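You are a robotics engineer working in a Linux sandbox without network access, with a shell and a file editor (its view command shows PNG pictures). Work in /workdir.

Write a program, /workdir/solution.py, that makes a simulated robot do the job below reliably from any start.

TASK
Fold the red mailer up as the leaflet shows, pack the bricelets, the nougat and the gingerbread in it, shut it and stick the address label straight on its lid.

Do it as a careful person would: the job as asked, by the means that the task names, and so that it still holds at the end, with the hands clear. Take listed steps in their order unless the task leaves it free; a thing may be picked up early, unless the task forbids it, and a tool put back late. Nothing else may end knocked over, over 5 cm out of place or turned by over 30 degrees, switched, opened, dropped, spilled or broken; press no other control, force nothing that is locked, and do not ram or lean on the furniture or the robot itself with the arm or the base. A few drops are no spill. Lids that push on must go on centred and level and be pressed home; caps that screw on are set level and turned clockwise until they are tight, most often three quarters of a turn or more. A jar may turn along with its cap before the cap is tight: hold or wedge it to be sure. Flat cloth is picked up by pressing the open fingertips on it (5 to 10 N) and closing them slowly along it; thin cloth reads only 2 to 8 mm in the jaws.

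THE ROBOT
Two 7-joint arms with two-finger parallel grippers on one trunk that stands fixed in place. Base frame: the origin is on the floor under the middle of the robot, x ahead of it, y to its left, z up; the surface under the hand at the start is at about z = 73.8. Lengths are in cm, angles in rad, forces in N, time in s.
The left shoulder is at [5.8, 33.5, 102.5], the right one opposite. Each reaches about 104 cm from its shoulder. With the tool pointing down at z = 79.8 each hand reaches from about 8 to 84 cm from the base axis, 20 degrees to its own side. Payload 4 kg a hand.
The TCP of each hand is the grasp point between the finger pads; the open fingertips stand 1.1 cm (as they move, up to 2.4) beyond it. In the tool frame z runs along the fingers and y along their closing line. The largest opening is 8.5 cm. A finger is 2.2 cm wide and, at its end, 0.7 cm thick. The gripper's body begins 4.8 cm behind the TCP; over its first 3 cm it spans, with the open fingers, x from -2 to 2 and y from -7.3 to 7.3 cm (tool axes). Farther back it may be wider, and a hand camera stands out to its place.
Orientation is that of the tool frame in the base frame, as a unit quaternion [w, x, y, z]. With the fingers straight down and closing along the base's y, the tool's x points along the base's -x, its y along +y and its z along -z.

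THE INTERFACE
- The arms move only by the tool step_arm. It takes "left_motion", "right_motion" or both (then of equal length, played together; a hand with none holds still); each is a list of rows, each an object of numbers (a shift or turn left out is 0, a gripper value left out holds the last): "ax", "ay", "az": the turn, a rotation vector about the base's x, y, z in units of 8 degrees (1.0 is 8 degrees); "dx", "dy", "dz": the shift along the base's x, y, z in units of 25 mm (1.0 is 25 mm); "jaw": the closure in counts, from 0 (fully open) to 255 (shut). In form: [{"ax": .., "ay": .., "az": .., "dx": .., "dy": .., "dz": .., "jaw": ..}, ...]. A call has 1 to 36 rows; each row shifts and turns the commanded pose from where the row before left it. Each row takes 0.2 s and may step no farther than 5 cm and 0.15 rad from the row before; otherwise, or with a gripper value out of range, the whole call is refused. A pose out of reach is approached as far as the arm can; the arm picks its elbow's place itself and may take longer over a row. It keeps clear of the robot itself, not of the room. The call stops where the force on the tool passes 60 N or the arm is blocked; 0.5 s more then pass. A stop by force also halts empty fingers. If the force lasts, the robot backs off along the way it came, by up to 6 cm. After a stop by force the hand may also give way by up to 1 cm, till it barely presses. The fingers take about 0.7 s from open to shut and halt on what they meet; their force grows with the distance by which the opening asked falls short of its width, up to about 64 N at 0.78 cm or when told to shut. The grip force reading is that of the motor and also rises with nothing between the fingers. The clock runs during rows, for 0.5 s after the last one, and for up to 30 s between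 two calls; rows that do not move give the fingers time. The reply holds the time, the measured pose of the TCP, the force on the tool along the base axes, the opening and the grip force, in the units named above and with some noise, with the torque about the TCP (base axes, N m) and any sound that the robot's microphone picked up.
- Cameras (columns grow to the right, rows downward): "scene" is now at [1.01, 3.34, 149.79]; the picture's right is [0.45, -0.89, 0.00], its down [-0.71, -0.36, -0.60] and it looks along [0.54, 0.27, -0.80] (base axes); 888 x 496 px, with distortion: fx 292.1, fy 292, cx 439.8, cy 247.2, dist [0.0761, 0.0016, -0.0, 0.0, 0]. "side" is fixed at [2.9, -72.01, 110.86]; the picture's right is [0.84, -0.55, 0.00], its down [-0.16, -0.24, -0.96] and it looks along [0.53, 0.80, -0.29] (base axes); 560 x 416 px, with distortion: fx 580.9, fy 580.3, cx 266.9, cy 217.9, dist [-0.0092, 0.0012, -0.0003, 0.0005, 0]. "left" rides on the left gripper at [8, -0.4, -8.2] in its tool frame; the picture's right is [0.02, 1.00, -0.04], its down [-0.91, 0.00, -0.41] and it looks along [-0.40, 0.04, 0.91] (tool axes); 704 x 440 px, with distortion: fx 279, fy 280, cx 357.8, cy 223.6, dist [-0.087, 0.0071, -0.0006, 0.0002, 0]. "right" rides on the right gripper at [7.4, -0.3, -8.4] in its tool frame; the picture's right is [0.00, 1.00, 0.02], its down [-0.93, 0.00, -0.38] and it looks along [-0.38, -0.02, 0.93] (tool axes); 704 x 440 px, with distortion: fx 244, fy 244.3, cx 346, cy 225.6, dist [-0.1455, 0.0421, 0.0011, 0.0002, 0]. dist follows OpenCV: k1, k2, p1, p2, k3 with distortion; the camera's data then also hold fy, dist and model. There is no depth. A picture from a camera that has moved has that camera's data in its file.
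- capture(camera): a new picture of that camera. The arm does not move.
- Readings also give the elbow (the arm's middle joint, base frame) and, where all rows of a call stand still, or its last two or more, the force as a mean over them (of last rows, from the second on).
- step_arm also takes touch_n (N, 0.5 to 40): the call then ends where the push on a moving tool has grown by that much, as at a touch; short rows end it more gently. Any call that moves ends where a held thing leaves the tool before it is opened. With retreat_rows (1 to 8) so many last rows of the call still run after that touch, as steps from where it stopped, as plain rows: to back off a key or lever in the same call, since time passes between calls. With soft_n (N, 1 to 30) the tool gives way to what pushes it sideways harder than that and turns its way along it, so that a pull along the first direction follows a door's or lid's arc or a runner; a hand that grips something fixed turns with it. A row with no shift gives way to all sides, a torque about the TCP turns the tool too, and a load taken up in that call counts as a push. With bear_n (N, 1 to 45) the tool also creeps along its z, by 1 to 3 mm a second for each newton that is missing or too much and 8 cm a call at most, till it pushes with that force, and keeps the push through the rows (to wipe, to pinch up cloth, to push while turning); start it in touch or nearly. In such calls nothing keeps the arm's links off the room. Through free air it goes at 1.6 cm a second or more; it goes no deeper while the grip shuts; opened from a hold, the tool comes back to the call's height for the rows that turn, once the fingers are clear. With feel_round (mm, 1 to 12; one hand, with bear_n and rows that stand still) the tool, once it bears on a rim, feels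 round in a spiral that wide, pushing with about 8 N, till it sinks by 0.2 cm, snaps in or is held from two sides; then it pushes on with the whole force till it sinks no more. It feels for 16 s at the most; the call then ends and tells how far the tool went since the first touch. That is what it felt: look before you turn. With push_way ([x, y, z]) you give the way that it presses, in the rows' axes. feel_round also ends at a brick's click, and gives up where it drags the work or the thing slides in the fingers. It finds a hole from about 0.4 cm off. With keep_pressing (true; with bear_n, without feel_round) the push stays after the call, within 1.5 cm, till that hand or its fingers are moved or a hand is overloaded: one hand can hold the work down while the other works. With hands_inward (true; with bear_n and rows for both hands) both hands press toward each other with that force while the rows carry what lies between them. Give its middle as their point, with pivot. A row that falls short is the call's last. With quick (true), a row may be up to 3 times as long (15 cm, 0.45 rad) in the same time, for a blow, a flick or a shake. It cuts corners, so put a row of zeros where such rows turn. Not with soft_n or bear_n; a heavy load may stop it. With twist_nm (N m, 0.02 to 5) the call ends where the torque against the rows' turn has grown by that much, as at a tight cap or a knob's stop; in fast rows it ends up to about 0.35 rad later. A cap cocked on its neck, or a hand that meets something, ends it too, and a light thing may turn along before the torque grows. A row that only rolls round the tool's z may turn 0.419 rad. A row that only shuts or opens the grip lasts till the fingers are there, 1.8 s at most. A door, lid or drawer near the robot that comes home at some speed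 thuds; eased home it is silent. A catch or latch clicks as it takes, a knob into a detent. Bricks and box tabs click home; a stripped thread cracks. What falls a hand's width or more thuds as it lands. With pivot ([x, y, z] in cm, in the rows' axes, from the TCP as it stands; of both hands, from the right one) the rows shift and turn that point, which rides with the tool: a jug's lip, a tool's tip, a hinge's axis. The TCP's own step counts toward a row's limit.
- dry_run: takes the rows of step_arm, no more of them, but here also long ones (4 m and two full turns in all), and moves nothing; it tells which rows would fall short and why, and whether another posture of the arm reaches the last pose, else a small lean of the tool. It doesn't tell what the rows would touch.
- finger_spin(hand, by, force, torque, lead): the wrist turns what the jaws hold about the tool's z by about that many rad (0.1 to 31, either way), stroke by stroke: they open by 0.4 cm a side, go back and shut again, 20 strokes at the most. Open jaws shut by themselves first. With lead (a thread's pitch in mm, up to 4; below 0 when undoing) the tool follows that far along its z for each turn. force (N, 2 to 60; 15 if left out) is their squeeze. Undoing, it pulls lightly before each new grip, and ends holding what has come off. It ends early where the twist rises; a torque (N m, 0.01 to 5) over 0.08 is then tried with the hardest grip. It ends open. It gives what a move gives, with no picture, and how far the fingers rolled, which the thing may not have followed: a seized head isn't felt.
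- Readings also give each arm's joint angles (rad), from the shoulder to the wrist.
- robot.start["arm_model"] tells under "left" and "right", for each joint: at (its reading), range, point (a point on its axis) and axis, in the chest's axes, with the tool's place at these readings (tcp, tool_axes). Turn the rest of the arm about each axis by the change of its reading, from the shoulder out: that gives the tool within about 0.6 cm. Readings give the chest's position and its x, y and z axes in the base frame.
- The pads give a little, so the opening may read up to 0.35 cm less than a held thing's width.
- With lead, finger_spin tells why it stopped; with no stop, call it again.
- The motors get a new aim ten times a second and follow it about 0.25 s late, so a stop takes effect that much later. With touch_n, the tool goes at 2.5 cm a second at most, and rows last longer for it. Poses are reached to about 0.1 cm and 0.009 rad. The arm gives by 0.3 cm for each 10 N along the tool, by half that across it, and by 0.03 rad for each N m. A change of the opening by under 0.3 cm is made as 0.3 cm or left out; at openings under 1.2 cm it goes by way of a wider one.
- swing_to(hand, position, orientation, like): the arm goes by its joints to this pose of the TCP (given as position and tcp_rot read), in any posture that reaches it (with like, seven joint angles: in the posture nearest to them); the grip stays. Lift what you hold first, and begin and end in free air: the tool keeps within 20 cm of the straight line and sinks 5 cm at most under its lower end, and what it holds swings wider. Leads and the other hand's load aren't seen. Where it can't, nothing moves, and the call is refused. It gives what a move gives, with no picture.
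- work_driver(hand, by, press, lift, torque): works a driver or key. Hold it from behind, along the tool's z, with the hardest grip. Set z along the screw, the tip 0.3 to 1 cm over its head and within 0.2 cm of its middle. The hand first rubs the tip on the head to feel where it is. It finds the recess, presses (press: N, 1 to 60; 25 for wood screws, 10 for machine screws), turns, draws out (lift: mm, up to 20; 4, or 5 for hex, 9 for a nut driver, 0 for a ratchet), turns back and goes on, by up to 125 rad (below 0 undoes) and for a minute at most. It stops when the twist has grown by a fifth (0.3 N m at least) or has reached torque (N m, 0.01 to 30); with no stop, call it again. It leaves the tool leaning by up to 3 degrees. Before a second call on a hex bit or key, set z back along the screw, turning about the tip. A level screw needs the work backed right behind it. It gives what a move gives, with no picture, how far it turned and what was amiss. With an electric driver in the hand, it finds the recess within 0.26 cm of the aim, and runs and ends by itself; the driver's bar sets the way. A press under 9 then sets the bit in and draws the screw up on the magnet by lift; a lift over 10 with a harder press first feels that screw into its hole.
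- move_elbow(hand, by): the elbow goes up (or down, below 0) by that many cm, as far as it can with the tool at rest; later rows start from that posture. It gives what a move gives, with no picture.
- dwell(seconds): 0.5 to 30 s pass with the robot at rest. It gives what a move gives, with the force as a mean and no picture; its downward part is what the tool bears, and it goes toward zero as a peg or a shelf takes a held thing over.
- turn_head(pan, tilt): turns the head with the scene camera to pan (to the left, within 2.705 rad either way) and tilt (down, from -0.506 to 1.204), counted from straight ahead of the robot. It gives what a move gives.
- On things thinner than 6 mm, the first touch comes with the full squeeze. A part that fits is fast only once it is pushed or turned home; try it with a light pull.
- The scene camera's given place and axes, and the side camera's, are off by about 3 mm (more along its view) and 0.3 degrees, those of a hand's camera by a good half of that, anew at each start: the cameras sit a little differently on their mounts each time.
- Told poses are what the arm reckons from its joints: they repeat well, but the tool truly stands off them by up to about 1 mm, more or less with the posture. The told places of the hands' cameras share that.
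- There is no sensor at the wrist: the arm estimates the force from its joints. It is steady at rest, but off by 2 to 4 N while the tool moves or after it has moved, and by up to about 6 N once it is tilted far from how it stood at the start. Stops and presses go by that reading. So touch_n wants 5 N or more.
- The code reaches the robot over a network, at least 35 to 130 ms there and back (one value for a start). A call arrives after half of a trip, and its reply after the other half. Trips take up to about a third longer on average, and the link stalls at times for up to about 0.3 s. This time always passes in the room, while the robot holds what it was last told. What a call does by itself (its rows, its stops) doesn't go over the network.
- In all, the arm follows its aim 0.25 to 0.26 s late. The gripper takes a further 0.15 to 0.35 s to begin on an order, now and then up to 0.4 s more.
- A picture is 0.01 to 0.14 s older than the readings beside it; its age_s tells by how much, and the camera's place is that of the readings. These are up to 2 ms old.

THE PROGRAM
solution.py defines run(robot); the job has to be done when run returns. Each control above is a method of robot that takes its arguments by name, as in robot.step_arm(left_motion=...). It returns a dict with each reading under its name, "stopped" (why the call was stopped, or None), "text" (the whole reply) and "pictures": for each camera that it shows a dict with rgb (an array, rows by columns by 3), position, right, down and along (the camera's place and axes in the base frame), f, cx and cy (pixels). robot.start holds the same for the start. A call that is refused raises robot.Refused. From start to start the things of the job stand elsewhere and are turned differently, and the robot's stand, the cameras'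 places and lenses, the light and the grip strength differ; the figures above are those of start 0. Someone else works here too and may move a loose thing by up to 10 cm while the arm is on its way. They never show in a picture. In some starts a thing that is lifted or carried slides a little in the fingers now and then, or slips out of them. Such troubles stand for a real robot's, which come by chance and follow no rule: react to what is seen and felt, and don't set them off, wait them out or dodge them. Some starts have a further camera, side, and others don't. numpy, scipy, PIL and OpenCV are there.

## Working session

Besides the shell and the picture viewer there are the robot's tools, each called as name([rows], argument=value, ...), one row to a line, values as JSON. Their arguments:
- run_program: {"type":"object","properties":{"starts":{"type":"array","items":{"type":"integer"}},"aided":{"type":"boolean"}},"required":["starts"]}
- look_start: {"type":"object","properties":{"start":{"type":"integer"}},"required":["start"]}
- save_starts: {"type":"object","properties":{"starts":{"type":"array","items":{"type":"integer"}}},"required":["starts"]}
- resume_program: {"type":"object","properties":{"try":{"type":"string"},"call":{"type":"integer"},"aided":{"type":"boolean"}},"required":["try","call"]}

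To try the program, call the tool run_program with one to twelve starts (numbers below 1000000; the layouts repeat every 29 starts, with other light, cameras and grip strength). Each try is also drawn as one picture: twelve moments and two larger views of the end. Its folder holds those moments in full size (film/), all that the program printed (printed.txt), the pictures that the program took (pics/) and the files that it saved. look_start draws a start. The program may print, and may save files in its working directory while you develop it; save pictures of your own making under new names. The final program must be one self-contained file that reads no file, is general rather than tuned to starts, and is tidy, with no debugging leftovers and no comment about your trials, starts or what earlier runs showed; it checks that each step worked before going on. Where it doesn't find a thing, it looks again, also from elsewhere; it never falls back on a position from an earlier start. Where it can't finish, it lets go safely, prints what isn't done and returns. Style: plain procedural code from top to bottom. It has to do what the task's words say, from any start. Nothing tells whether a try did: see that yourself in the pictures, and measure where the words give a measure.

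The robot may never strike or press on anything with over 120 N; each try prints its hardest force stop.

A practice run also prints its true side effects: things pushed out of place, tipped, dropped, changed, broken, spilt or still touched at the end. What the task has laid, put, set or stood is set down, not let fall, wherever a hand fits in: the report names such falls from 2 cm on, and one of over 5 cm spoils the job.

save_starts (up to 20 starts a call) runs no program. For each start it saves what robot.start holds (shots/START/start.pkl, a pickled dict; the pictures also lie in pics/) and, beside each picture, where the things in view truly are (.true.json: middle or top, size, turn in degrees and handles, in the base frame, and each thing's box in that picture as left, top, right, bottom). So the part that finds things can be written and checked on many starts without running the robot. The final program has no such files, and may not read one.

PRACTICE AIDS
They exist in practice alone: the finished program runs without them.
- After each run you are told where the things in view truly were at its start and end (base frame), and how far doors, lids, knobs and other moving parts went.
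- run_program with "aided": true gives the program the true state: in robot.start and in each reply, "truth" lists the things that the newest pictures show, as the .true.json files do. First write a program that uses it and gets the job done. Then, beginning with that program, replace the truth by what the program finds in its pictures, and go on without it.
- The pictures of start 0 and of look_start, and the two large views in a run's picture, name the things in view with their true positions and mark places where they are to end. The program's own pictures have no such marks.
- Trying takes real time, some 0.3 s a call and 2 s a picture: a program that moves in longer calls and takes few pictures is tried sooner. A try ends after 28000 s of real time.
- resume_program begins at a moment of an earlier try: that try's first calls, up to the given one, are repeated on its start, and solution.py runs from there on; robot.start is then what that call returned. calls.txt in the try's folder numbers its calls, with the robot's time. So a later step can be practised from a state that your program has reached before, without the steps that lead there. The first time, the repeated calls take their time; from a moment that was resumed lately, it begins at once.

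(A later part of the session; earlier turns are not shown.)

```bash
cd /workdir && ls src && grep -n "def squeeze" -A 16 src/e_cartons.py && cat dev/fz && timeout 500 dev/fz 0 16 2>&1 | tail -8 | cut -c1-200
```

```text
a_base.py
b_vision.py
c_find.py
d_prep.py
e_cartons.py
f_fold.py
g_lid.py
h_label.py
y_run.py
z_dev.py
59:def squeeze(carton):
60-    """Shuts the jaws just enough to hold a soft carton, a little more once the cartons prove stiff.
61-
62-    The last opening asked is about the one at which the jaws halt, so that they do not drive on from there.
63-    """
64-    for width in carton["width"] - vec(0, 0.22, 0.44):
65-        opening = width - np.interp(state.borne, [7, 13], [0.32, 0.39])
66-        go(RIGHT, over_carton(carton, GRIP_HEIGHT + 0.06, opening + 0.55))
67-        go(RIGHT, here(RIGHT, -0.03 * UP, opening), here(RIGHT, -0.06 * UP, width - 0.14))
68-        wait(0.5)
69-        if grip_force(RIGHT) > 1.2:
70-            break
71-    state.borne = max(state.borne, grip_force(RIGHT))
72-    return gap(RIGHT) - 0.03
73-
74-
75-def pick(name):
#!/usr/bin/env python3
import os; os.environ['OMP_NUM_THREADS']=os.environ['OPENBLAS_NUM_THREADS']='1'
exec(open('/workdir/dev/sim.py').read())
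import multiprocessing as mp, collections
if os.environ.get('PRE'): exec(os.environ['PRE'])
def one(seed):
    r=simulate(fuzz(seed),bool(os.environ.get('C'))); ev={}
    for where,h,q,c,g in r.rows:
        fn=where.split(':')[0]; lim=r.arm[h].lim; m=np.minimum(q-lim[:,0],lim[:,1]-q)
        if q[1]<0.1 and not any(k[0]=='j2<0.1' for k in ev): ev.setdefault(('j2<0.1',fn,h[0]),0)
        if q[1]>1.88 and not any(k[0]=='elbow low' for k in ev): ev.setdefault(('elbow low',fn,h[0]),0)
        if 'label' in fn and h=='left' and q[5]<0.4: ev.setdefault(('j6 small',where,'l'),0)
        if q[3]<0.2: ev.setdefault(('straight',where,h[0]),0)
        elif m.min()<0.03: ev.setdefault((f'limit j{m.argmin()+1}',where,h[0]),0)
    for where,h,t,v in r.notes:
        if where not in('aside','push_clear'): ev.setdefault((t.split(' ')[0],where,h[:1]),0)
    for where,h,a in r.leans:
        if a>3: ev.setdefault(('lean>8' if a>8 else 'lean>3',where,h[:1]),0)
    ev={k:0 for k in ev if 'let_go' not in k[1] and not (k[0]=='lean>3' and ('lean>8',*k[1:]) in ev)}
    if not r.out.startswith('The mailer'): ev['FAIL',r.out.split(',')[0].split('Not done: ')[-1],'']=0
    return seed,list(ev),(state.overhang['x'],state.overhang['y']),sum(n[0]=='aside' for n in r.notes)
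res=mp.Pool(2).map(one,range(*map(int,sys.argv[1:3]))); T=collections.defaultdict(list)
for s,ev,o,_ in res:
    for k in ev: T[k].append((s,*o))
for k,v in sorted(T.items()):
    a=np.array(v); print(*k,len(v),'x %.0f..%.0f y %.0f..%.0f'%(a[:,1].min(),a[:,1].max(),a[:,2].min(),a[:,2].max()),[int(s) for s in a[:4,0]])
print('asides',np.mean([r[3] for r in res]))
limit j5 hook_front:100 r 1 x 45..45 y 5..5 [11]
limit j5 hook_front:98 r 1 x 45..45 y 5..5 [11]
limit j5 hook_front:99 r 1 x 45..45 y 5..5 [11]
limit j6 peel_label:36 l 2 x 37..39 y -2..1 [3, 10]
limit j7 fold_ears:183 r 2 x 53..54 y -11..-11 [1, 12]
limit j7 set_back:152 r 1 x 53..53 y -11..-11 [12]
limit j7 stand_back_wall:207 r 2 x 53..54 y -11..-11 [1, 12]
asides 1.3125
```

run_program(starts=[42,43,16,46,18,68], aided=true)

```text
start 42: the program ran to its end; ended at 753 s after 400 calls; force stops 0; side effects: none; picture: runs/064_start42/film.png
truly, at the start (base frame, cm): red mailer middle [53.5, -1.5, 73.4], turned -100.0 degrees; bricelets middle [46.3, -40.3, 74.1], turned -103.0 degrees; red mailer inside top [53.9, -1.6, 73.5], turned -100.0 degrees; nougat middle [58.0, -40.5, 74.1], turned -82.0 degrees; gingerbread middle [67.9, -38.0, 74.1], turned -99.0 degrees; address label middle [64.1, 33.5, 80.8], turned -68.0 degrees; red mailer front wall middle [44.2, 0.2, 73.4], turned to 0.0 degrees (shut 90.0, open 0.0); red mailer left front ear middle [46.5, 11.7, 73.4], turned to -0.0 degrees (shut 90.0, open 0.0); red mailer right front ear middle [42.3, -11.4, 73.4], turned to -0.0 degrees (shut 90.0, open 0.0); red mailer right inner wall middle [49.8, -21.7, 73.4], turned to 0.0 degrees (shut 90.0, open 0.0); red mailer right wall top middle [50.5, -18.0, 73.4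], turned to 0.0 degrees (shut 90.0, open 0.0); red mailer left outer wall middle [55.8, 11.2, 73.4], turned to -0.0 degrees (shut 90.0, open 0.0); red mailer right outer wall middle [51.2, -14.2, 73.4], turned to -0.0 degrees (shut 90.0, open 0.0); red mailer left wall top middle [56.5, 15.0, 73.4], turned to 0.0 degrees (shut 90.0, open 0.0); red mailer left inner wall middle [57.2, 18.7, 73.4], turned to 0.0 degrees (shut 90.0, open 0.0); red mailer right back ear middle [60.6, -14.7, 73.4], turned to 0.0 degrees (shut 90.0, open 0.0)
truly, at the end (base frame, cm): red mailer middle [53.3, -1.1, 73.4], turned -91.0 degrees; bricelets middle [53.9, -1.3, 74.3], turned -90.0 degrees; red mailer inside top [53.7, -1.1, 73.5], turned -91.0 degrees; nougat middle [53.3, -1.3, 76.0], turned 90.0 degrees; gingerbread middle [53.2, -1.5, 77.7], turned -90.0 degrees; address label middle [53.6, -3.1, 80.5], turned -91.0 degrees; red mailer left wall top middle [53.5, 8.0, 80.6], turned to 88.2 degrees (shut 90.0, open 0.0); red mailer left lid wing middle [53.6, 6.9, 77.7], turned to 99.3 degrees (shut 90.0, open 0.0); red mailer left front ear middle [50.3, 8.0, 76.8], turned to 89.5 degrees (shut 90.0, open 0.0); red mailer left outer wall middle [53.5, 8.2, 77.0], turned to 89.6 degrees (shut 90.0, open 0.0); red mailer left inner wall middle [53.5, 7.7, 77.0], turned to 91.2 degrees (shut 90.0, open 0.0); red mailer left back ear middle [56.7, 7.9, 76.8], turned to 89.5 degrees (shut 90.0, open 0.0); red mailer lid middle [53.4, -1.1, 80.4], turned to 91.5 degrees (shut 90.0, open 0.0); red mailer front wall middle [47.5, -1.0, 76.9], turned to 89.4 degrees (shut 90.0, open 0.0); red mailer tuck flap middle [47.7, -1.0, 76.9], turned to 88.1 degrees (shut 90.0, open 0.0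); red mailer back wall middle [59.2, -1.3, 77.0], turned to 90.6 degrees (shut 90.0, open 0.0)
truly, parts that move: red mailer front wall turns from 90 (shut) to 0 (open) degrees: 0 at the start, -37.2 to 128.2 on the way, 89.4 at the end; red mailer left front ear turns from 90 (shut) to 0 (open) degrees: -0 at the start, -0 to 160 on the way, 89.5 at the end; red mailer right front ear turns from 90 (shut) to 0 (open) degrees: -0 at the start, -0 to 160.2 on the way, 89.5 at the end; red mailer right inner wall turns from 90 (shut) to 0 (open) degrees: 0 at the start, -0.4 to 105.3 on the way, 91.7 at the end; red mailer right wall top turns from 90 (shut) to 0 (open) degrees: 0 at the start, -0.2 to 104.1 on the way, 88.4 at the end; red mailer left outer wall turns from 90 (shut) to 0 (open) degrees: -0 at the start, -4.1 to 90.1 on the way, 89.6 at the end; red mailer right outer wall turns from 90 (shut) to 0 (open) degrees: -0 at the start, -0.5 to 90.3 on the way, 89.7 at the end; red mailer left wall top turns from 90 (shut) to 0 (open) degrees: 0 at the start, -0.1 to 102.1 on the way, 88.2 at the end
The mailer is folded, packed, shut and labelled.

start 43: the program ran to its end; ended at 801 s after 433 calls; force stops 0; side effects: none; picture: runs/064_start43/film.png
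truly, at the start (base frame, cm): red mailer middle [48.5, -14.8, 74.7], turned -71.0 degrees; bricelets middle [39.5, -47.5, 75.4], turned -137.0 degrees; red mailer inside top [48.9, -14.7, 74.8], turned -71.0 degrees; nougat middle [51.4, -49.0, 75.4], turned -92.0 degrees; gingerbread middle [59.1, -43.1, 75.4], turned -108.0 degrees; address label middle [53.8, 22.5, 82.1], turned -80.0 degrees; red mailer left front ear middle [35.9, -6.7, 74.7], turned to -0.0 degrees (shut 90.0, open 0.0); red mailer left outer wall middle [44.3, -2.5, 74.7], turned to -0.0 degrees (shut 90.0, open 0.0); red mailer left wall top middle [43.1, 1.1, 74.7], turned to 0.0 degrees (shut 90.0, open 0.0); red mailer left inner wall middle [41.9, 4.7, 74.7], turned to 0.0 degrees (shut 90.0, open 0.0); red mailer right inner wall middle [55.1, -34.3, 74.7], turned to 0.0 degrees (shut 90.0, open 0.0); red mailer right front ear middle [43.4, -28.9, 74.7], turned to -0.0 degrees (shut 90.0, open 0.0); red mailer front wall middle [39.6, -17.8, 74.7], turned to 0.0 degrees (shut 90.0, open 0.0); red mailer right wall top middle [53.9, -30.7, 74.7], turned to 0.0 degrees (shut 90.0, open 0.0); red mailer left back ear middle [53.5, -0.7, 74.7], turned to 0.0 degrees (shut 90.0, open 0.0); red mailer right outer wall middle [52.6, -27.0, 74.7], turned to -0.0 degrees (shut 90.0, open 0.0)
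truly, at the end (base frame, cm): red mailer middle [51.3, -13.3, 74.7], turned -85.0 degrees; bricelets middle [52.0, -13.3, 75.6], turned -85.0 degrees; red mailer inside top [51.7, -13.2, 74.8], turned -85.0 degrees; nougat middle [52.2, -13.3, 77.3], turned -85.0 degrees; gingerbread middle [52.0, -13.3, 78.9], turned -85.0 degrees; address label middle [51.5, -15.9, 81.8], turned -92.0 degrees; red mailer left wall top middle [50.6, -4.2, 81.9], turned to 88.2 degrees (shut 90.0, open 0.0); red mailer left lid wing middle [50.7, -5.1, 79.0], turned to 97.1 degrees (shut 90.0, open 0.0); red mailer left outer wall middle [50.6, -3.9, 78.3], turned to 89.6 degrees (shut 90.0, open 0.0); red mailer left inner wall middle [50.6, -4.4, 78.4], turned to 91.2 degrees (shut 90.0, open 0.0); red mailer left front ear middle [47.3, -4.4, 78.1], turned to 89.5 degrees (shut 90.0, open 0.0); red mailer left back ear middle [53.8, -3.9, 78.1], turned to 89.5 degrees (shut 90.0, open 0.0); red mailer lid middle [51.4, -13.2, 81.7], turned to 91.4 degrees (shut 90.0, open 0.0); red mailer front wall middle [45.5, -13.7, 78.2], turned to 89.4 degrees (shut 90.0, open 0.0); red mailer tuck flap middle [45.7, -13.7, 78.2], turned to 88.2 degrees (shut 90.0, open 0.0); red mailer back wall middle [57.1, -12.8, 78.3], turned to 90.6 degrees (shut 90.0, open 0.0)
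truly, parts that move: red mailer left front ear turns from 90 (shut) to 0 (open) degrees: -0 at the start, -0 to 158.5 on the way, 89.5 at the end; red mailer left outer wall turns from 90 (shut) to 0 (open) degrees: -0 at the start, -4.1 to 90.3 on the way, 89.6 at the end; red mailer left wall top turns from 90 (shut) to 0 (open) degrees: 0 at the start, 0 to 104 on the way, 88.2 at the end; red mailer left inner wall turns from 90 (shut) to 0 (open) degrees: 0 at the start, 0 to 103.5 on the way, 91.2 at the end; red mailer right inner wall turns from 90 (shut) to 0 (open) degrees: 0 at the start, -0.1 to 94.9 on the way, 91.8 at the end; red mailer right front ear turns from 90 (shut) to 0 (open) degrees: -0 at the start, -0 to 160.6 on the way, 89.5 at the end; red mailer front wall turns from 90 (shut) to 0 (open) degrees: 0 at the start, -37 to 128 on the way, 89.4 at the end; red mailer right wall top turns from 90 (shut) to 0 (open) degrees: 0 at the start, -0.2 to 103.9 on the way, 88.4 at the end
The mailer is folded, packed, shut and labelled.

start 16: the program ran to its end; ended at 780 s after 398 calls; force stops 0; side effects: none; picture: runs/064_start16/film.png
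truly, at the start (base frame, cm): red mailer middle [46.7, 7.6, 73.2], turned -76.0 degrees; bricelets middle [46.1, -25.6, 73.9], turned -32.0 degrees; red mailer inside top [47.1, 7.7, 73.3], turned -76.0 degrees; nougat middle [57.0, -32.5, 73.8], turned 102.0 degrees; gingerbread middle [67.1, -28.4, 73.9], turned 165.0 degrees; address label middle [47.2, 43.8, 80.6], turned -97.0 degrees; red mailer right inner wall middle [51.6, -12.4, 73.2], turned to 0.0 degrees (shut 90.0, open 0.0); red mailer right wall top middle [50.7, -8.7, 73.2], turned to 0.0 degrees (shut 90.0, open 0.0); red mailer left outer wall middle [43.6, 20.1, 73.2], turned to -0.0 degrees (shut 90.0, open 0.0); red mailer left front ear middle [34.9, 16.7, 73.2], turned to -0.0 degrees (shut 90.0, open 0.0); red mailer front wall middle [37.5, 5.3, 73.2], turned to 0.0 degrees (shut 90.0, open 0.0); red mailer left wall top middle [42.7, 23.9, 73.2], turned to 0.0 degrees (shut 90.0, open 0.0); red mailer right outer wall middle [49.8, -5.0, 73.2], turned to -0.0 degrees (shut 90.0, open 0.0); red mailer left back ear middle [52.9, 21.1, 73.2], turned to 0.0 degrees (shut 90.0, open 0.0); red mailer back wall middle [55.9, 9.8, 73.2], turned to -0.0 degrees (shut 90.0, open 0.0); red mailer right front ear middle [40.4, -6.0, 73.2], turned to -0.0 degrees (shut 90.0, open 0.0)
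truly, at the end (base frame, cm): red mailer middle [53.0, 6.1, 73.2], turned -94.0 degrees; bricelets middle [53.5, 6.2, 74.1], turned 86.0 degrees; red mailer inside top [53.4, 6.1, 73.3], turned -94.0 degrees; nougat middle [52.8, 5.9, 75.7], turned -93.0 degrees; gingerbread middle [52.6, 6.1, 77.4], turned -93.0 degrees; address label middle [53.5, 4.0, 80.3], turned -93.0 degrees; red mailer left wall top middle [53.6, 15.2, 80.4], turned to 89.2 degrees (shut 90.0, open 0.0); red mailer left front ear middle [50.4, 15.5, 76.6], turned to 89.5 degrees (shut 90.0, open 0.0); red mailer left lid wing middle [53.6, 14.3, 77.4], turned to 96.6 degrees (shut 90.0, open 0.0); red mailer left outer wall middle [53.7, 15.5, 76.8], turned to 89.7 degrees (shut 90.0, open 0.0); red mailer left inner wall middle [53.6, 15.0, 76.8], turned to 91.0 degrees (shut 90.0, open 0.0); red mailer lid middle [53.0, 6.1, 80.2], turned to 91.5 degrees (shut 90.0, open 0.0); red mailer left back ear middle [56.8, 15.0, 76.6], turned to 89.5 degrees (shut 90.0, open 0.0); red mailer front wall middle [47.1, 6.6, 76.7], turned to 89.4 degrees (shut 90.0, open 0.0); red mailer tuck flap middle [47.3, 6.5, 76.6], turned to 88.1 degrees (shut 90.0, open 0.0); red mailer back wall middle [58.8, 5.7, 76.8], turned to 90.6 degrees (shut 90.0, open 0.0)
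truly, parts that move: red mailer right inner wall turns from 90 (shut) to 0 (open) degrees: 0 at the start, 0 to 100.1 on the way, 91.8 at the end; red mailer right wall top turns from 90 (shut) to 0 (open) degrees: 0 at the start, -0.1 to 103.1 on the way, 88.2 at the end; red mailer left outer wall turns from 90 (shut) to 0 (open) degrees: -0 at the start, -0.4 to 90.3 on the way, 89.7 at the end; red mailer left front ear turns from 90 (shut) to 0 (open) degrees: -0 at the start, -0 to 162 on the way, 89.5 at the end; red mailer front wall turns from 90 (shut) to 0 (open) degrees: 0 at the start, -36.9 to 127.8 on the way, 89.4 at the end; red mailer left wall top turns from 90 (shut) to 0 (open) degrees: 0 at the start, -0.2 to 103.8 on the way, 89.2 at the end; red mailer right outer wall turns from 90 (shut) to 0 (open) degrees: -0 at the start, -4.1 to 90.3 on the way, 89.7 at the end; red mailer left back ear turns from 90 (shut) to 0 (open) degrees: 0 at the start, -43.5 to 152.4 on the way, 89.5 at the end
The mailer is folded, packed, shut and labelled.

start 46: the program ran to its end; ended at 290 s after 148 calls; force stops 1, the hardest at 118 N; side effects: none; picture: runs/064_start46/film.png
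truly, at the start (base frame, cm): red mailer middle [40.7, 2.6, 75.0], turned -105.0 degrees; bricelets middle [39.1, -36.7, 75.7], turned -114.0 degrees; red mailer inside top [41.1, 2.5, 75.1], turned -105.0 degrees; nougat middle [48.1, -38.5, 75.7], turned -103.0 degrees; gingerbread middle [58.3, -36.9, 75.6], turned -155.0 degrees; address label middle [51.2, 36.4, 82.4], turned -98.0 degrees; red mailer left back ear middle [52.6, 11.5, 75.0], turned to 0.0 degrees (shut 90.0, open 0.0); red mailer back wall middle [49.8, 0.2, 75.0], turned to -0.0 degrees (shut 90.0, open 0.0); red mailer left lid wing middle [61.8, 8.7, 75.0], turned to 0.0 degrees (shut 90.0, open 0.0); red mailer lid middle [58.8, -2.2, 75.0], turned to 0.0 degrees (shut 90.0, open 0.0); red mailer left outer wall middle [43.9, 15.1, 75.0], turned to -0.0 degrees (shut 90.0, open 0.0); red mailer left wall top middle [44.9, 18.8, 75.0], turned to 0.0 degrees (shut 90.0, open 0.0); red mailer tuck flap middle [67.6, -4.5, 75.0], turned to -0.0 degrees (shut 90.0, open 0.0); red mailer left inner wall middle [45.9, 22.5, 75.0], turned to 0.0 degrees (shut 90.0, open 0.0); red mailer right back ear middle [46.7, -11.1, 75.0], turned to 0.0 degrees (shut 90.0, open 0.0); red mailer right lid wing middle [56.1, -13.1, 75.0], turned to 0.0 degrees (shut 90.0, open 0.0)
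truly, at the end (base frame, cm): red mailer middle [51.6, 1.8, 75.0], turned -82.0 degrees; bricelets middle [39.1, -36.7, 75.7], turned -114.0 degrees; red mailer inside top [52.0, 1.8, 75.1], turned -82.0 degrees; nougat middle [48.1, -38.5, 75.7], turned -103.0 degrees; gingerbread middle [58.3, -36.9, 75.6], turned -155.0 degrees; address label middle [51.2, 36.4, 82.4], turned -98.0 degrees; red mailer right inner wall middle [53.6, -12.1, 82.8], turned to 4.8 degrees (shut 90.0, open 0.0); red mailer right lid wing middle [63.3, -7.9, 87.2], turned to 1.2 degrees (shut 90.0, open 0.0); red mailer right wall top middle [53.8, -13.3, 79.2], turned to 70.3 degrees (shut 90.0, open 0.0); red mailer right front ear middle [47.8, -8.0, 79.3], turned to 89.6 degrees (shut 90.0, open 0.0); red mailer front wall middle [44.2, 0.7, 78.2], turned to 62.7 degrees (shut 90.0, open 0.0); red mailer tuck flap middle [64.8, 3.7, 95.6], turned to -0.0 degrees (shut 90.0, open 0.0); red mailer lid middle [61.8, 3.2, 87.2], turned to -0.2 degrees (shut 90.0, open 0.0); red mailer right back ear middle [57.7, -7.6, 79.1], turned to 67.0 degrees (shut 90.0, open 0.0); red mailer right outer wall middle [53.3, -10.5, 77.0], turned to 33.8 degrees (shut 90.0, open 0.0); red mailer left lid wing middle [59.8, 14.3, 87.3], turned to 7.4 degrees (shut 90.0, open 0.0)
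truly, parts that move: red mailer left back ear turns from 90 (shut) to 0 (open) degrees: 0 at the start, -2.3 to 0.2 on the way, -1.2 at the end; red mailer back wall turns from 90 (shut) to 0 (open) degrees: -0 at the start, -0 to 144 on the way, 70 at the end; red mailer left lid wing turns from 90 (shut) to 0 (open) degrees: 0 at the start, 0 to 7.7 on the way, 7.4 at the end; red mailer lid turns from 90 (shut) to 0 (open) degrees: 0 at the start, -0.6 to 7.9 on the way, -0.2 at the end; red mailer left outer wall turns from 90 (shut) to 0 (open) degrees: -0 at the start, -4.8 to 1.8 on the way, -0 at the end; red mailer left wall top turns from 90 (shut) to 0 (open) degrees: 0 at the start, 0 to 5.1 on the way, 0.9 at the end; red mailer tuck flap turns from 90 (shut) to 0 (open) degrees: -0 at the start, -0 to -0 on the way, -0 at the end; red mailer left inner wall turns from 90 (shut) to 0 (open) degrees: 0 at the start, 0 to 0 on the way, 0 at the end
Stopped: the arm was stopped in row 2 (right hand): the force on the tool passed its limit at 118 N (the readings are from after the stop); the commanded pose is now the measured one. Not done: build the first side, build the second side, pack the bricelets, pack the nougat, pack the gingerbread, fold the wings, fold the tuck, shut the lid, take the label, stick the label on.

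start 18: the program ran to its end; ended at 760 s after 413 calls; force stops 0; side effects: none; picture: runs/064_start18/film.png
truly, at the start (base frame, cm): red mailer middle [39.2, 6.4, 74.6], turned -72.0 degrees; bricelets middle [33.9, -32.7, 75.4], turned -110.0 degrees; red mailer inside top [39.6, 6.6, 74.7], turned -72.0 degrees; nougat middle [46.4, -36.7, 75.4], turned -69.0 degrees; gingerbread middle [57.5, -27.5, 75.4], turned 111.0 degrees; address label middle [44.7, 40.0, 82.1], turned -108.0 degrees; red mailer lid middle [57.0, 12.3, 74.6], turned to 0.0 degrees (shut 90.0, open 0.0); red mailer left lid wing middle [53.6, 23.0, 74.6], turned to 0.0 degrees (shut 90.0, open 0.0); red mailer back wall middle [48.2, 9.4, 74.6], turned to -0.0 degrees (shut 90.0, open 0.0); red mailer left back ear middle [44.4, 20.5, 74.6], turned to 0.0 degrees (shut 90.0, open 0.0); red mailer tuck flap middle [65.6, 15.1, 74.6], turned to -0.0 degrees (shut 90.0, open 0.0); red mailer left outer wall middle [35.2, 18.7, 74.6], turned to -0.0 degrees (shut 90.0, open 0.0); red mailer right lid wing middle [60.6, 1.6, 74.6], turned to 0.0 degrees (shut 90.0, open 0.0); label feeder middle [48.3, 38.9, 78.3], turned -108.0 degrees; red mailer right back ear middle [51.7, -1.8, 74.6], turned to 0.0 degrees (shut 90.0, open 0.0); red mailer right inner wall middle [45.6, -13.1, 74.6], turned to 0.0 degrees (shut 90.0, open 0.0)
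truly, at the end (base frame, cm): red mailer middle [52.9, 2.0, 74.6], turned -90.0 degrees; bricelets middle [53.7, 2.2, 75.6], turned -90.0 degrees; red mailer inside top [53.3, 2.1, 74.7], turned -90.0 degrees; nougat middle [53.0, 2.2, 77.3], turned 90.0 degrees; gingerbread middle [52.8, 2.2, 78.9], turned -90.0 degrees; address label middle [53.2, 0.2, 81.8], turned -89.0 degrees; red mailer left wall top middle [52.9, 11.2, 81.9], turned to 88.6 degrees (shut 90.0, open 0.0); red mailer left front ear middle [49.6, 11.2, 78.1], turned to 89.5 degrees (shut 90.0, open 0.0); red mailer left lid wing middle [53.0, 10.1, 78.9], turned to 98.7 degrees (shut 90.0, open 0.0); red mailer left outer wall middle [52.9, 11.4, 78.3], turned to 89.7 degrees (shut 90.0, open 0.0); red mailer left inner wall middle [52.9, 10.9, 78.3], turned to 91.6 degrees (shut 90.0, open 0.0); red mailer lid middle [53.0, 2.0, 81.6], turned to 91.5 degrees (shut 90.0, open 0.0); red mailer left back ear middle [56.1, 11.2, 78.1], turned to 89.5 degrees (shut 90.0, open 0.0); red mailer front wall middle [47.0, 2.0, 78.2], turned to 89.4 degrees (shut 90.0, open 0.0); red mailer tuck flap middle [47.3, 2.0, 78.1], turned to 88.1 degrees (shut 90.0, open 0.0); red mailer back wall middle [58.7, 2.1, 78.3], turned to 90.6 degrees (shut 90.0, open 0.0)
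truly, parts that move: red mailer lid turns from 90 (shut) to 0 (open) degrees: 0 at the start, -14.3 to 91.5 on the way, 91.5 at the end; red mailer left lid wing turns from 90 (shut) to 0 (open) degrees: 0 at the start, 0 to 170.9 on the way, 98.7 at the end; red mailer back wall turns from 90 (shut) to 0 (open) degrees: -0 at the start, -0 to 156.7 on the way, 90.6 at the end; red mailer left back ear turns from 90 (shut) to 0 (open) degrees: 0 at the start, -44.8 to 152.6 on the way, 89.5 at the end; red mailer tuck flap turns from 90 (shut) to 0 (open) degrees: -0 at the start, -0 to 112.9 on the way, 88.1 at the end; red mailer left outer wall turns from 90 (shut) to 0 (open) degrees: -0 at the start, -0.5 to 90.3 on the way, 89.7 at the end; red mailer right lid wing turns from 90 (shut) to 0 (open) degrees: 0 at the start, 0 to 170.5 on the way, 97.6 at the end; red mailer right back ear turns from 90 (shut) to 0 (open) degrees: 0 at the start, -44.8 to 156.8 on the way, 89.5 at the end
The mailer is folded, packed, shut and labelled.

start 68: the program ran to its end; ended at 388 s after 227 calls; force stops 0; side effects: none; picture: runs/064_start68/film.png
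truly, at the start (base frame, cm): red mailer middle [56.7, 8.4, 74.5], turned -131.0 degrees; bricelets middle [54.4, -37.7, 75.2], turned 90.0 degrees; red mailer inside top [57.0, 8.1, 74.6], turned -131.0 degrees; nougat middle [63.3, -31.8, 75.2], turned -96.0 degrees; gingerbread middle [76.5, -34.7, 75.2], turned 111.0 degrees; address label middle [57.1, 36.8, 81.9], turned -88.0 degrees; red mailer front wall middle [49.5, 14.5, 74.5], turned to 0.0 degrees (shut 90.0, open 0.0); red mailer right front ear middle [42.0, 5.6, 74.5], turned to -0.0 degrees (shut 90.0, open 0.0); red mailer right inner wall middle [43.2, -7.2, 74.5], turned to 0.0 degrees (shut 90.0, open 0.0); red mailer left front ear middle [57.3, 23.3, 74.5], turned to -0.0 degrees (shut 90.0, open 0.0); red mailer right outer wall middle [48.2, -1.4, 74.5], turned to -0.0 degrees (shut 90.0, open 0.0); red mailer right lid wing middle [63.6, -12.5, 74.5], turned to 0.0 degrees (shut 90.0, open 0.0); red mailer right back ear middle [56.0, -6.6, 74.5], turned to 0.0 degrees (shut 90.0, open 0.0); red mailer right wall top middle [45.7, -4.3, 74.5], turned to 0.0 degrees (shut 90.0, open 0.0); red mailer left outer wall middle [65.1, 18.2, 74.5], turned to -0.0 degrees (shut 90.0, open 0.0); red mailer back wall middle [63.8, 2.2, 74.5], turned to -0.0 degrees (shut 90.0, open 0.0)
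truly, at the end (base frame, cm): red mailer middle [55.3, -1.9, 74.5], turned -97.0 degrees; bricelets middle [54.4, -37.7, 75.2], turned 90.0 degrees; red mailer inside top [55.7, -1.9, 74.6], turned -97.0 degrees; nougat middle [63.3, -31.8, 75.2], turned -96.0 degrees; gingerbread middle [76.5, -34.7, 75.2], turned 111.0 degrees; address label middle [57.1, 36.8, 81.9], turned -88.0 degrees; red mailer tuck flap middle [62.1, -2.7, 96.4], turned to -0.0 degrees (shut 90.0, open 0.0); red mailer right lid wing middle [60.3, -13.8, 87.5], turned to 1.7 degrees (shut 90.0, open 0.0); red mailer lid middle [61.7, -2.7, 87.4], turned to -0.4 degrees (shut 90.0, open 0.0); red mailer left lid wing middle [63.0, 8.5, 87.5], turned to 0.6 degrees (shut 90.0, open 0.0); red mailer right front ear middle [49.2, -10.4, 78.8], turned to 87.9 degrees (shut 90.0, open 0.0); red mailer right inner wall middle [53.6, -16.4, 79.5], turned to 7.3 degrees (shut 90.0, open 0.0); red mailer left front ear middle [49.3, 10.6, 77.6], turned to 1.0 degrees (shut 90.0, open 0.0); red mailer right back ear middle [57.6, -11.4, 78.0], turned to 87.5 degrees (shut 90.0, open 0.0); red mailer front wall middle [47.9, -1.0, 77.7], turned to 62.7 degrees (shut 90.0, open 0.0); red mailer back wall middle [61.3, -2.6, 78.1], turned to 87.5 degrees (shut 90.0, open 0.0)
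truly, parts that move: red mailer front wall turns from 90 (shut) to 0 (open) degrees: 0 at the start, -36.7 to 127.7 on the way, 62.7 at the end; red mailer right front ear turns from 90 (shut) to 0 (open) degrees: -0 at the start, -0 to 158.2 on the way, 87.9 at the end; red mailer right inner wall turns from 90 (shut) to 0 (open) degrees: 0 at the start, -41.6 to 112.7 on the way, 7.3 at the end; red mailer left front ear turns from 90 (shut) to 0 (open) degrees: -0 at the start, -0 to 1 on the way, 1 at the end; red mailer right outer wall turns from 90 (shut) to 0 (open) degrees: -0 at the start, -0.5 to 90.3 on the way, 1.1 at the end; red mailer right lid wing turns from 90 (shut) to 0 (open) degrees: 0 at the start, 0 to 1.7 on the way, 1.7 at the end; red mailer right back ear turns from 90 (shut) to 0 (open) degrees: 0 at the start, -46.5 to 156.3 on the way, 87.5 at the end; red mailer right wall top turns from 90 (shut) to 0 (open) degrees: 0 at the start, -0.2 to 162 on the way, 116.5 at the end
Stopped: a side wall's tabs did not click home. Not done: build the first side, build the second side, pack the bricelets, pack the nougat, pack the gingerbread, fold the wings, fold the tuck, shut the lid, take the label, stick the label on.
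```

```bash
cd /workdir; dev/grips 064 | cut -c1-200; dev/lg 064 46 4; dev/lg 064 46 5 | tail -n +8
```

```text
16: | b5.2 5.52 5.01/4.9 8.52  | b5.2 5.52 5.01/4.4 8.52  | n3.8 3.99 3.51/5.1 8.52  | g5.6 5.91 5.43/6.5 8.52 L0.24/0.0 L0.03/28.2 L0.03/28.5 
18: | g5.3 5.53 5.28/16.0 8.50  | b5.2 5.35 5.11/0.3 8.50 5.11 5.04/12.5 8.50  | n3.8 3.95 3.71/19.8 8.50  | g5.3 5.53 5.25/2.4 8.50 L0.35/0.0 L0.03/34.5 L0.03/33.6 
42: | b5.2 5.51 5.16/5.3 8.53  | n4.0 4.21 4.00/2.7 8.53  | n4.0 4.32/0.2 4.00/5.5 8.53  | g5.8 6.05 5.75/4.6 8.53 L0.19/0.0 L0.19/0.0 L0.03/14.6 L0.00/12.7 
43: | b5.2 5.43 5.12/25.0 8.52  | g5.3 5.49 5.24/3.9 8.52  | b5.2 5.43/0.5 5.08/25.1 8.48  | n4.1 4.39/0.2 4.04/17.8 8.48  | g5.3 5.43 5.20/18.6 8.48 L0.33/0.2 L0.23/0.4 L0.04/86.9 L0.23/86.5 
46:
68:
STEP 4 set_back () call 67 t 135.1  
#68 set_back:1125 R(20.5 0.9 0.6) g0.00/72.1 F(0 -2 -1) | (0.1 0.3 0.1) 0 fw=90
#69 press:239 R(20.5 1.0 0.1) g0.00/72.1 F(0 1 5) | (0.1 0.3 0.1) 0 fw=90
#70 press:239 R(20.5 1.0 0.1) g0.00/72.1 F(1 -2 12) | (0.1 0.4 0.1) 0 fw=90
#71 press:239 R(20.4 1.0 0.1) g0.00/72.6 F(2 -2 16) | (0.1 0.4 0.1) 0 fw=90
#72 leave_front:1065 L(-4.9 -5.6 4.4) g4.00/0.1 F(1 0 0) | (0.0 0.8 0.1) -1 bw=51 fw=70
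#73 leave_front:1066 L(-7.9 -5.6 12.4) g4.00/0.1 F(0 1 -1) | (0.0 1.1 0.1) -2 fw=37
#74 set_back:1128 L(-10.0 17.7 8.2) g0.00/68.2 F(-6 3 4) | (2.4 1.0 0.1) -5 llw=3
#75 set_back:1129 L(-4.5 1.0 2.2) g0.00/69.0 F(0 2 3) | (2.5 -2.6 0.1) 7 bw=139 lbe=-2 llw=8
#76 set_back:1131 L(-4.6 1.0 2.2) g0.00/68.4 F(0 1 3) R(20.4 1.1 0.0) g0.00/71.4 F(0 -1 14) | (2.5 -2.6 0.1) 7 bw=138 lbe=-2 llw=8
#77 set_back:1134 L(-9.6 11.3 11.9) g0.00/68.6 F(0 0 1) | (2.5 -2.7 0.1) 7 llw=8
#78 set_back:1135 L(-20.9 -2.9 12.9) g0.00/67.9 F(1 0 0) | (2.5 -2.7 0.1) 7 llw=8
#79 set_back:1136 R(18.5 1.2 0.6) g8.53/0.1 F(-1 0 2) | (2.8 -2.8 0.1) 7 bw=72 llw=8
#80 press:239 R(18.5 1.2 0.1) g8.53/0.3 F(1 0 4) | (2.8 -2.8 0.1) 7 bw=72 llw=8
#81 press:239 R(18.5 1.3 0.0) g8.56/0.8 F(3 -2 14) | (2.8 -2.7 0.1) 7 bw=72 llw=8
#82 press:239 R(18.5 1.4 0.0) g8.56/1.6 F(3 -2 18) | (2.7 -2.7 0.1) 7 bw=72 llw=8
#83 press:239 R(18.5 1.3 0.0) g8.56/1.6 F(2 -1 20) | (2.7 -2.7 0.1) 7 bw=72 llw=8
=box x=49.83 y=-2.89 yaw=-83.5 back=72.8 lid=-1.8 tuck=0.9 front=37.7 fit=0.96 | (0.1 0.1 0.1) 0 bw=72 llw=8
#86 hook_front:1074 L(-5.9 -15.1 2.0) g0.00/68.1 F(1 -1 0) | (0.1 0.1 0.1) 0 bw=72 fw=37
#87 hook_front:1075 L(-6.0 -3.5 4.0) g0.00/68.1 F(-1 -1 1) | (0.1 0.3 0.1) -1 fw=126
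#88 hook_front:1076 L(-6.1 -12.1 9.5) g0.00/67.9 F(0 0 0) | (0.1 0.3 0.1) -1 bw=72 fw=62
#89 pinch_front:1053 L(-5.0 -8.0 4.2) g8.53/0.0 F(1 1 0) | (0.1 0.3 0.1) -1 fw=62
#90 pinch_front:1055 L(-4.9 -5.9 4.3) g0.19/88.8 F(3 1 0) | (0.0 0.1 0.1) 0 fw=90
#91 pinch_front:1056 L(-4.9 -5.9 4.3) g0.19/88.2 F(3 1 0) R(16.1 2.3 0.0) g8.56/2.1 F(1 -1 21) | (0.0 -0.0 0.1) 0 fw=90
#92 set_back:1141 R(16.3 2.1 6.9) g8.53/0.0 F(-1 0 0) | (0.1 -0.1 0.1) 0 fw=90
STEP 5 first_side () call 92 t 187.6  
#99 fold_ears:1169 L(-5.0 -6.0 4.3) g0.19/88.9 F(2 -1 0) R(5.7 -3.2 3.0) g0.00/67.3 F(1 1 0) | (0.1 -0.0 0.1) 0 bw=57 fw=90 rbe=80 rfe=160
#100 fold_ears:1170 R(14.1 -3.0 10.0) g0.00/67.5 F(-2 0 0) | (0.0 -0.0 0.1) 0 fw=90 rbe=80 rfe=90
#101 stand_back_wall:1178 R(24.0 2.0 13.1) g0.00/67.6 F(-1 0 1) | (0.0 -0.0 0.1) 0 bw=57 fw=90 rfe=90
=box x=49.64 y=-2.96 yaw=-83.0 back=60.3 lid=-4.5 tuck=-1.4 fit=0.85 | (0.1 0.2 0.1) 0 bw=57 fw=90 rfe=90
#104 stand_back_wall:1183 R(9.5 15.5 12.0) g0.00/67.6 F(-1 0 0) | (0.1 0.2 0.1) 0 bw=61 fw=90 rbe=80
#105 stand_back_wall:1184 R(9.5 6.4 12.0) g0.00/67.8 F(-1 1 -1) | (0.0 0.1 0.1) 0 bw=92 fw=90 llw=8 lid=2 rbe=80 rlw=3
#106 stand_back_wall:1185 R(9.5 10.1 12.0) g0.00/67.4 F(1 -1 0) | (-0.0 0.2 0.1) 0 bw=78 fw=90 rbe=80
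#107 stand_back_wall:1186 R(24.0 2.0 13.0) g0.00/67.7 F(-2 1 0) | (-0.0 0.2 0.1) 0 bw=73 fw=90 rfe=90
=box x=49.63 y=-2.92 yaw=-83.0 back=73.7 lid=-2.1 tuck=-1.7 fit=0.90 | (0.0 0.2 0.1) 0 bw=73 fw=90 rfe=90
#110 stand_back_wall:1183 R(9.5 15.6 11.9) g0.00/67.2 F(-1 0 -2) | (0.0 0.2 0.1) 0 bw=72 fw=90 rbe=80
#111 stand_back_wall:1184 R(9.6 5.5 12.0) g0.00/68.4 F(-1 3 -1) | (0.1 0.1 0.2) -1 t1 bw=92 fw=92 llw=8 lid=8 rbe=80 rlw=5
#112 stand_back_wall:1185 R(9.3 10.0 12.0) g0.00/67.2 F(0 0 0) | (0.1 0.2 0.1) 0 bw=77 fw=90 rbe=80
#113 stand_back_wall:1186 R(23.9 2.1 12.9) g0.00/68.3 F(-1 2 0) | (0.0 0.2 0.1) 0 bw=73 fw=90 rfe=90
=box x=49.68 y=-2.92 yaw=-83.1 back=75.4 lid=-3.0 tuck=1.1 fit=0.85 | (-0.0 0.1 0.1) 0 bw=73 fw=90 rfe=90
#116 raise_flap:1204 L(-6.2 -5.8 6.3) g0.19/87.7 F(1 -1 0) R(24.9 -1.4 12.6) g0.00/67.5 F(0 1 -1) | (-0.4 0.1 3.2) 0 t11 bw=72 fw=90 low=2 lwt=5 rfe=90
#117 raise_flap:1205 R(24.8 -1.5 4.5) g0.00/67.5 F(-1 -1 2) | (-0.4 0.1 3.1) 0 t11 bw=72 fw=90 low=2 lwt=5 rfe=90
#118 raise_flap:1206 R(23.4 -1.5 4.5) g0.00/67.3 F(4 0 0) | (-0.5 0.1 3.1) 0 t11 bw=72 fw=90 low=2 lwt=5 rfe=90
#119 raise_flap:1208 L(-5.0 -7.2 4.1) g0.19/88.3 F(1 -1 0) R(20.9 -1.5 6.0) g0.00/67.8 F(2 1 0) | (-0.0 0.1 0.1) 0 fw=70 rbe=80 rfe=90 riw=10 row=28 rwt=10
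#120 raise_flap:1210 R(10.0 -1.5 11.6) g0.00/67.8 F(2 0 0) | (-0.0 0.1 0.1) 0 fw=70 rbe=88 rfe=90 riw=6 row=85 rwt=7
#121 raise_flap:1211 L(-4.9 -5.7 4.4) g0.19/87.9 F(1 0 1) | (0.1 0.2 0.1) 0 fw=90 rbe=88 rfe=90 riw=5 row=86 rwt=5
=box x=50.14 y=-2.77 yaw=-82.8 outer1=88.2 fit=0.61 | (0.1 -0.3 0.1) 0 fw=90 rbe=88 rfe=90 riw=5 row=86 rwt=5
#124 roll_in:1232 R(13.6 -1.5 10.8) g6.85/0.1 F(-1 0 0) | (0.1 -0.4 0.1) 0 fw=90 rbe=88 rfe=90 riw=4 row=86 rwt=4
#125 roll_in:1233 R(7.5 -1.5 6.5) g6.85/0.9 F(-1 0 2) | (0.2 -0.4 0.1) 0 bw=68 fw=90 rbe=96 rfe=90 riw=39 row=90 rwt=48
#126 roll_in:1234 R(7.5 -1.3 5.1) g4.09/4.6 F(-1 -2 10) | (0.1 -0.3 0.1) 0 bw=68 fw=90 rbe=91 rfe=90 riw=105 row=90 rwt=19
#127 clamp_side:1239 R(8.2 -1.2 5.1) g2.64/58.8 F(-1 -2 13) | (0.2 -0.3 0.1) 0 bw=68 fw=90 rbe=90 rfe=100 riw=116 row=91 rwt=21
#128 clamp_side:1241 R(8.3 -1.0 5.0) g2.20/40.5 F(2 -6 42) | (0.0 -0.0 0.1) 1 bw=68 fw=90 rbe=90 rfe=98 riw=114 row=91 rwt=30
#129 clamp_side:1242 R(9.2 -1.0 4.1) g0.65/46.9 F(3 -2 29) | (0.0 -0.0 0.1) 1 bw=68 fw=90 rbe=90 rfe=90 riw=130 row=90 rwt=48
#130 clamp_side:1244 L(-5.0 -6.0 4.4) g0.19/87.8 F(0 3 1) R(9.1 -1.0 4.0) g0.59/94.3 F(4 -3 25) | (0.0 -0.1 0.1) 0 bw=68 fw=90 rbe=90 rfe=90 riw=130 row=90 rwt=49
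#131 clamp_side:1246 R(9.1 -1.0 4.0) g0.59/94.7 F(3 -5 40) | (0.0 -0.1 0.1) 0 bw=68 fw=90 rbe=90 rfe=90 riw=130 row=90 rwt=49
#132 clamp_side:1247 R(9.1 -1.1 4.3) g0.84/25.0 F(-2 -3 5) | (0.1 -0.2 0.1) 0 bw=68 fw=90 rbe=90 rfe=90 riw=127 row=90 rwt=47
#133 clamp_side:1248 R(8.2 -0.8 4.3) g3.19/13.6 F(-6 -3 40) | (0.4 -0.2 0.1) 0 bw=68 fw=90 rbe=90 rfe=100 riw=113 row=90 rwt=24
#134 lock_side:1257 R(9.1 -1.4 8.6) g2.94/0.0 F(1 -1 1) | (0.2 -0.5 0.1) 0 fw=90 rbe=80 rfe=90 riw=80 row=59 rwt=25
!STOP stopped in row 2 (right hand): the held thing left the tool; the commanded pose is now the measured 
#135 lock_side:1258 R(9.0 -1.5 8.2) g0.00/67.2 F(0 0 2) | (0.2 -0.6 0.1) 0 fw=90 rbe=80 rfe=90 riw=82 row=51 rwt=26
#136 lock_side:1261 R(8.9 -1.3 7.8) g0.00/67.2 F(0 -2 15) | (0.1 -0.5 0.1) 0 fw=90 rbe=83 rfe=90 riw=84 row=53 rwt=26
#137 lock_side:1261 R(8.8 -1.3 7.8) g0.00/67.3 F(0 -3 18) | (0.1 -0.5 0.1) 0 fw=90 rbe=85 rfe=90 riw=84 row=54 rwt=26
#138 lock_side:1261 R(8.7 -1.3 7.8) g0.00/66.7 F(-1 -4 24) | (0.1 -0.5 0.1) 0 bw=64 fw=90 rbe=88 rfe=90 riw=85 row=55 rwt=25
#139 lock_side:1261 R(8.6 -1.2 7.7) g0.00/84.3 F(-2 -5 29) | (0.2 -0.4 0.1) 0 bw=64 fw=90 rbe=90 rfe=90 riw=86 row=56 rwt=24
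#140 lock_side:1261 R(8.5 -1.2 7.7) g0.00/84.5 F(-2 -5 33) | (0.2 -0.4 0.1) 0 bw=64 fw=90 rbe=91 rfe=90 riw=86 row=56 rwt=24
#141 lock_side:1262 R(9.0 -1.5 10.0) g5.05/0.0 F(-1 -1 0) | (0.2 -0.5 0.1) 0 fw=90 rbe=80 rfe=90 riw=77 row=51 rwt=24
#142 lock_side:1265 R(10.0 -1.0 5.7) g5.15/12.1 F(13 0 26) | (-0.6 -0.3 0.2) 1 fw=90 rbe=59 rfe=90 riw=68 row=31 rwt=45
#143 clamp_side:1239 R(9.9 -0.7 6.3) g2.39/44.8 F(20 -1 37) | (-1.1 -0.2 0.2) 1 t1 fw=90 rbe=64 rfe=86 riw=-29 row=32 rwt=136
#144 clamp_side:1241 R(10.4 -0.7 5.7) g1.89/9.5 F(6 0 0) | (-1.5 -0.2 0.3) 1 t1 fw=91 rbe=67 rfe=87 riw=-27 row=21 rwt=139
!STOP stopped in row 2 (right hand): the force on the tool passed its limit at 118 N (the readings are fro
!TEXT stops so far: 1, the hardest at 118 N
!FAIL ^^
<run_path>.Trouble: the arm was stopped in row 2 (right hand): the force on the tool passed its limit at 118 N (the readings are from after the stop); the commanded 
!STOP stopped in row 1 (right hand): the held thing left the tool; the commanded pose is now the measured 
!TEXT stops so far: 1, the hardest at 118 N
!TEXT stops so far: 1, the hardest at 118 N
!TEXT stops so far: 1, the hardest at 118 N
!TEXT stops so far: 1, the hardest at 118 N
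```

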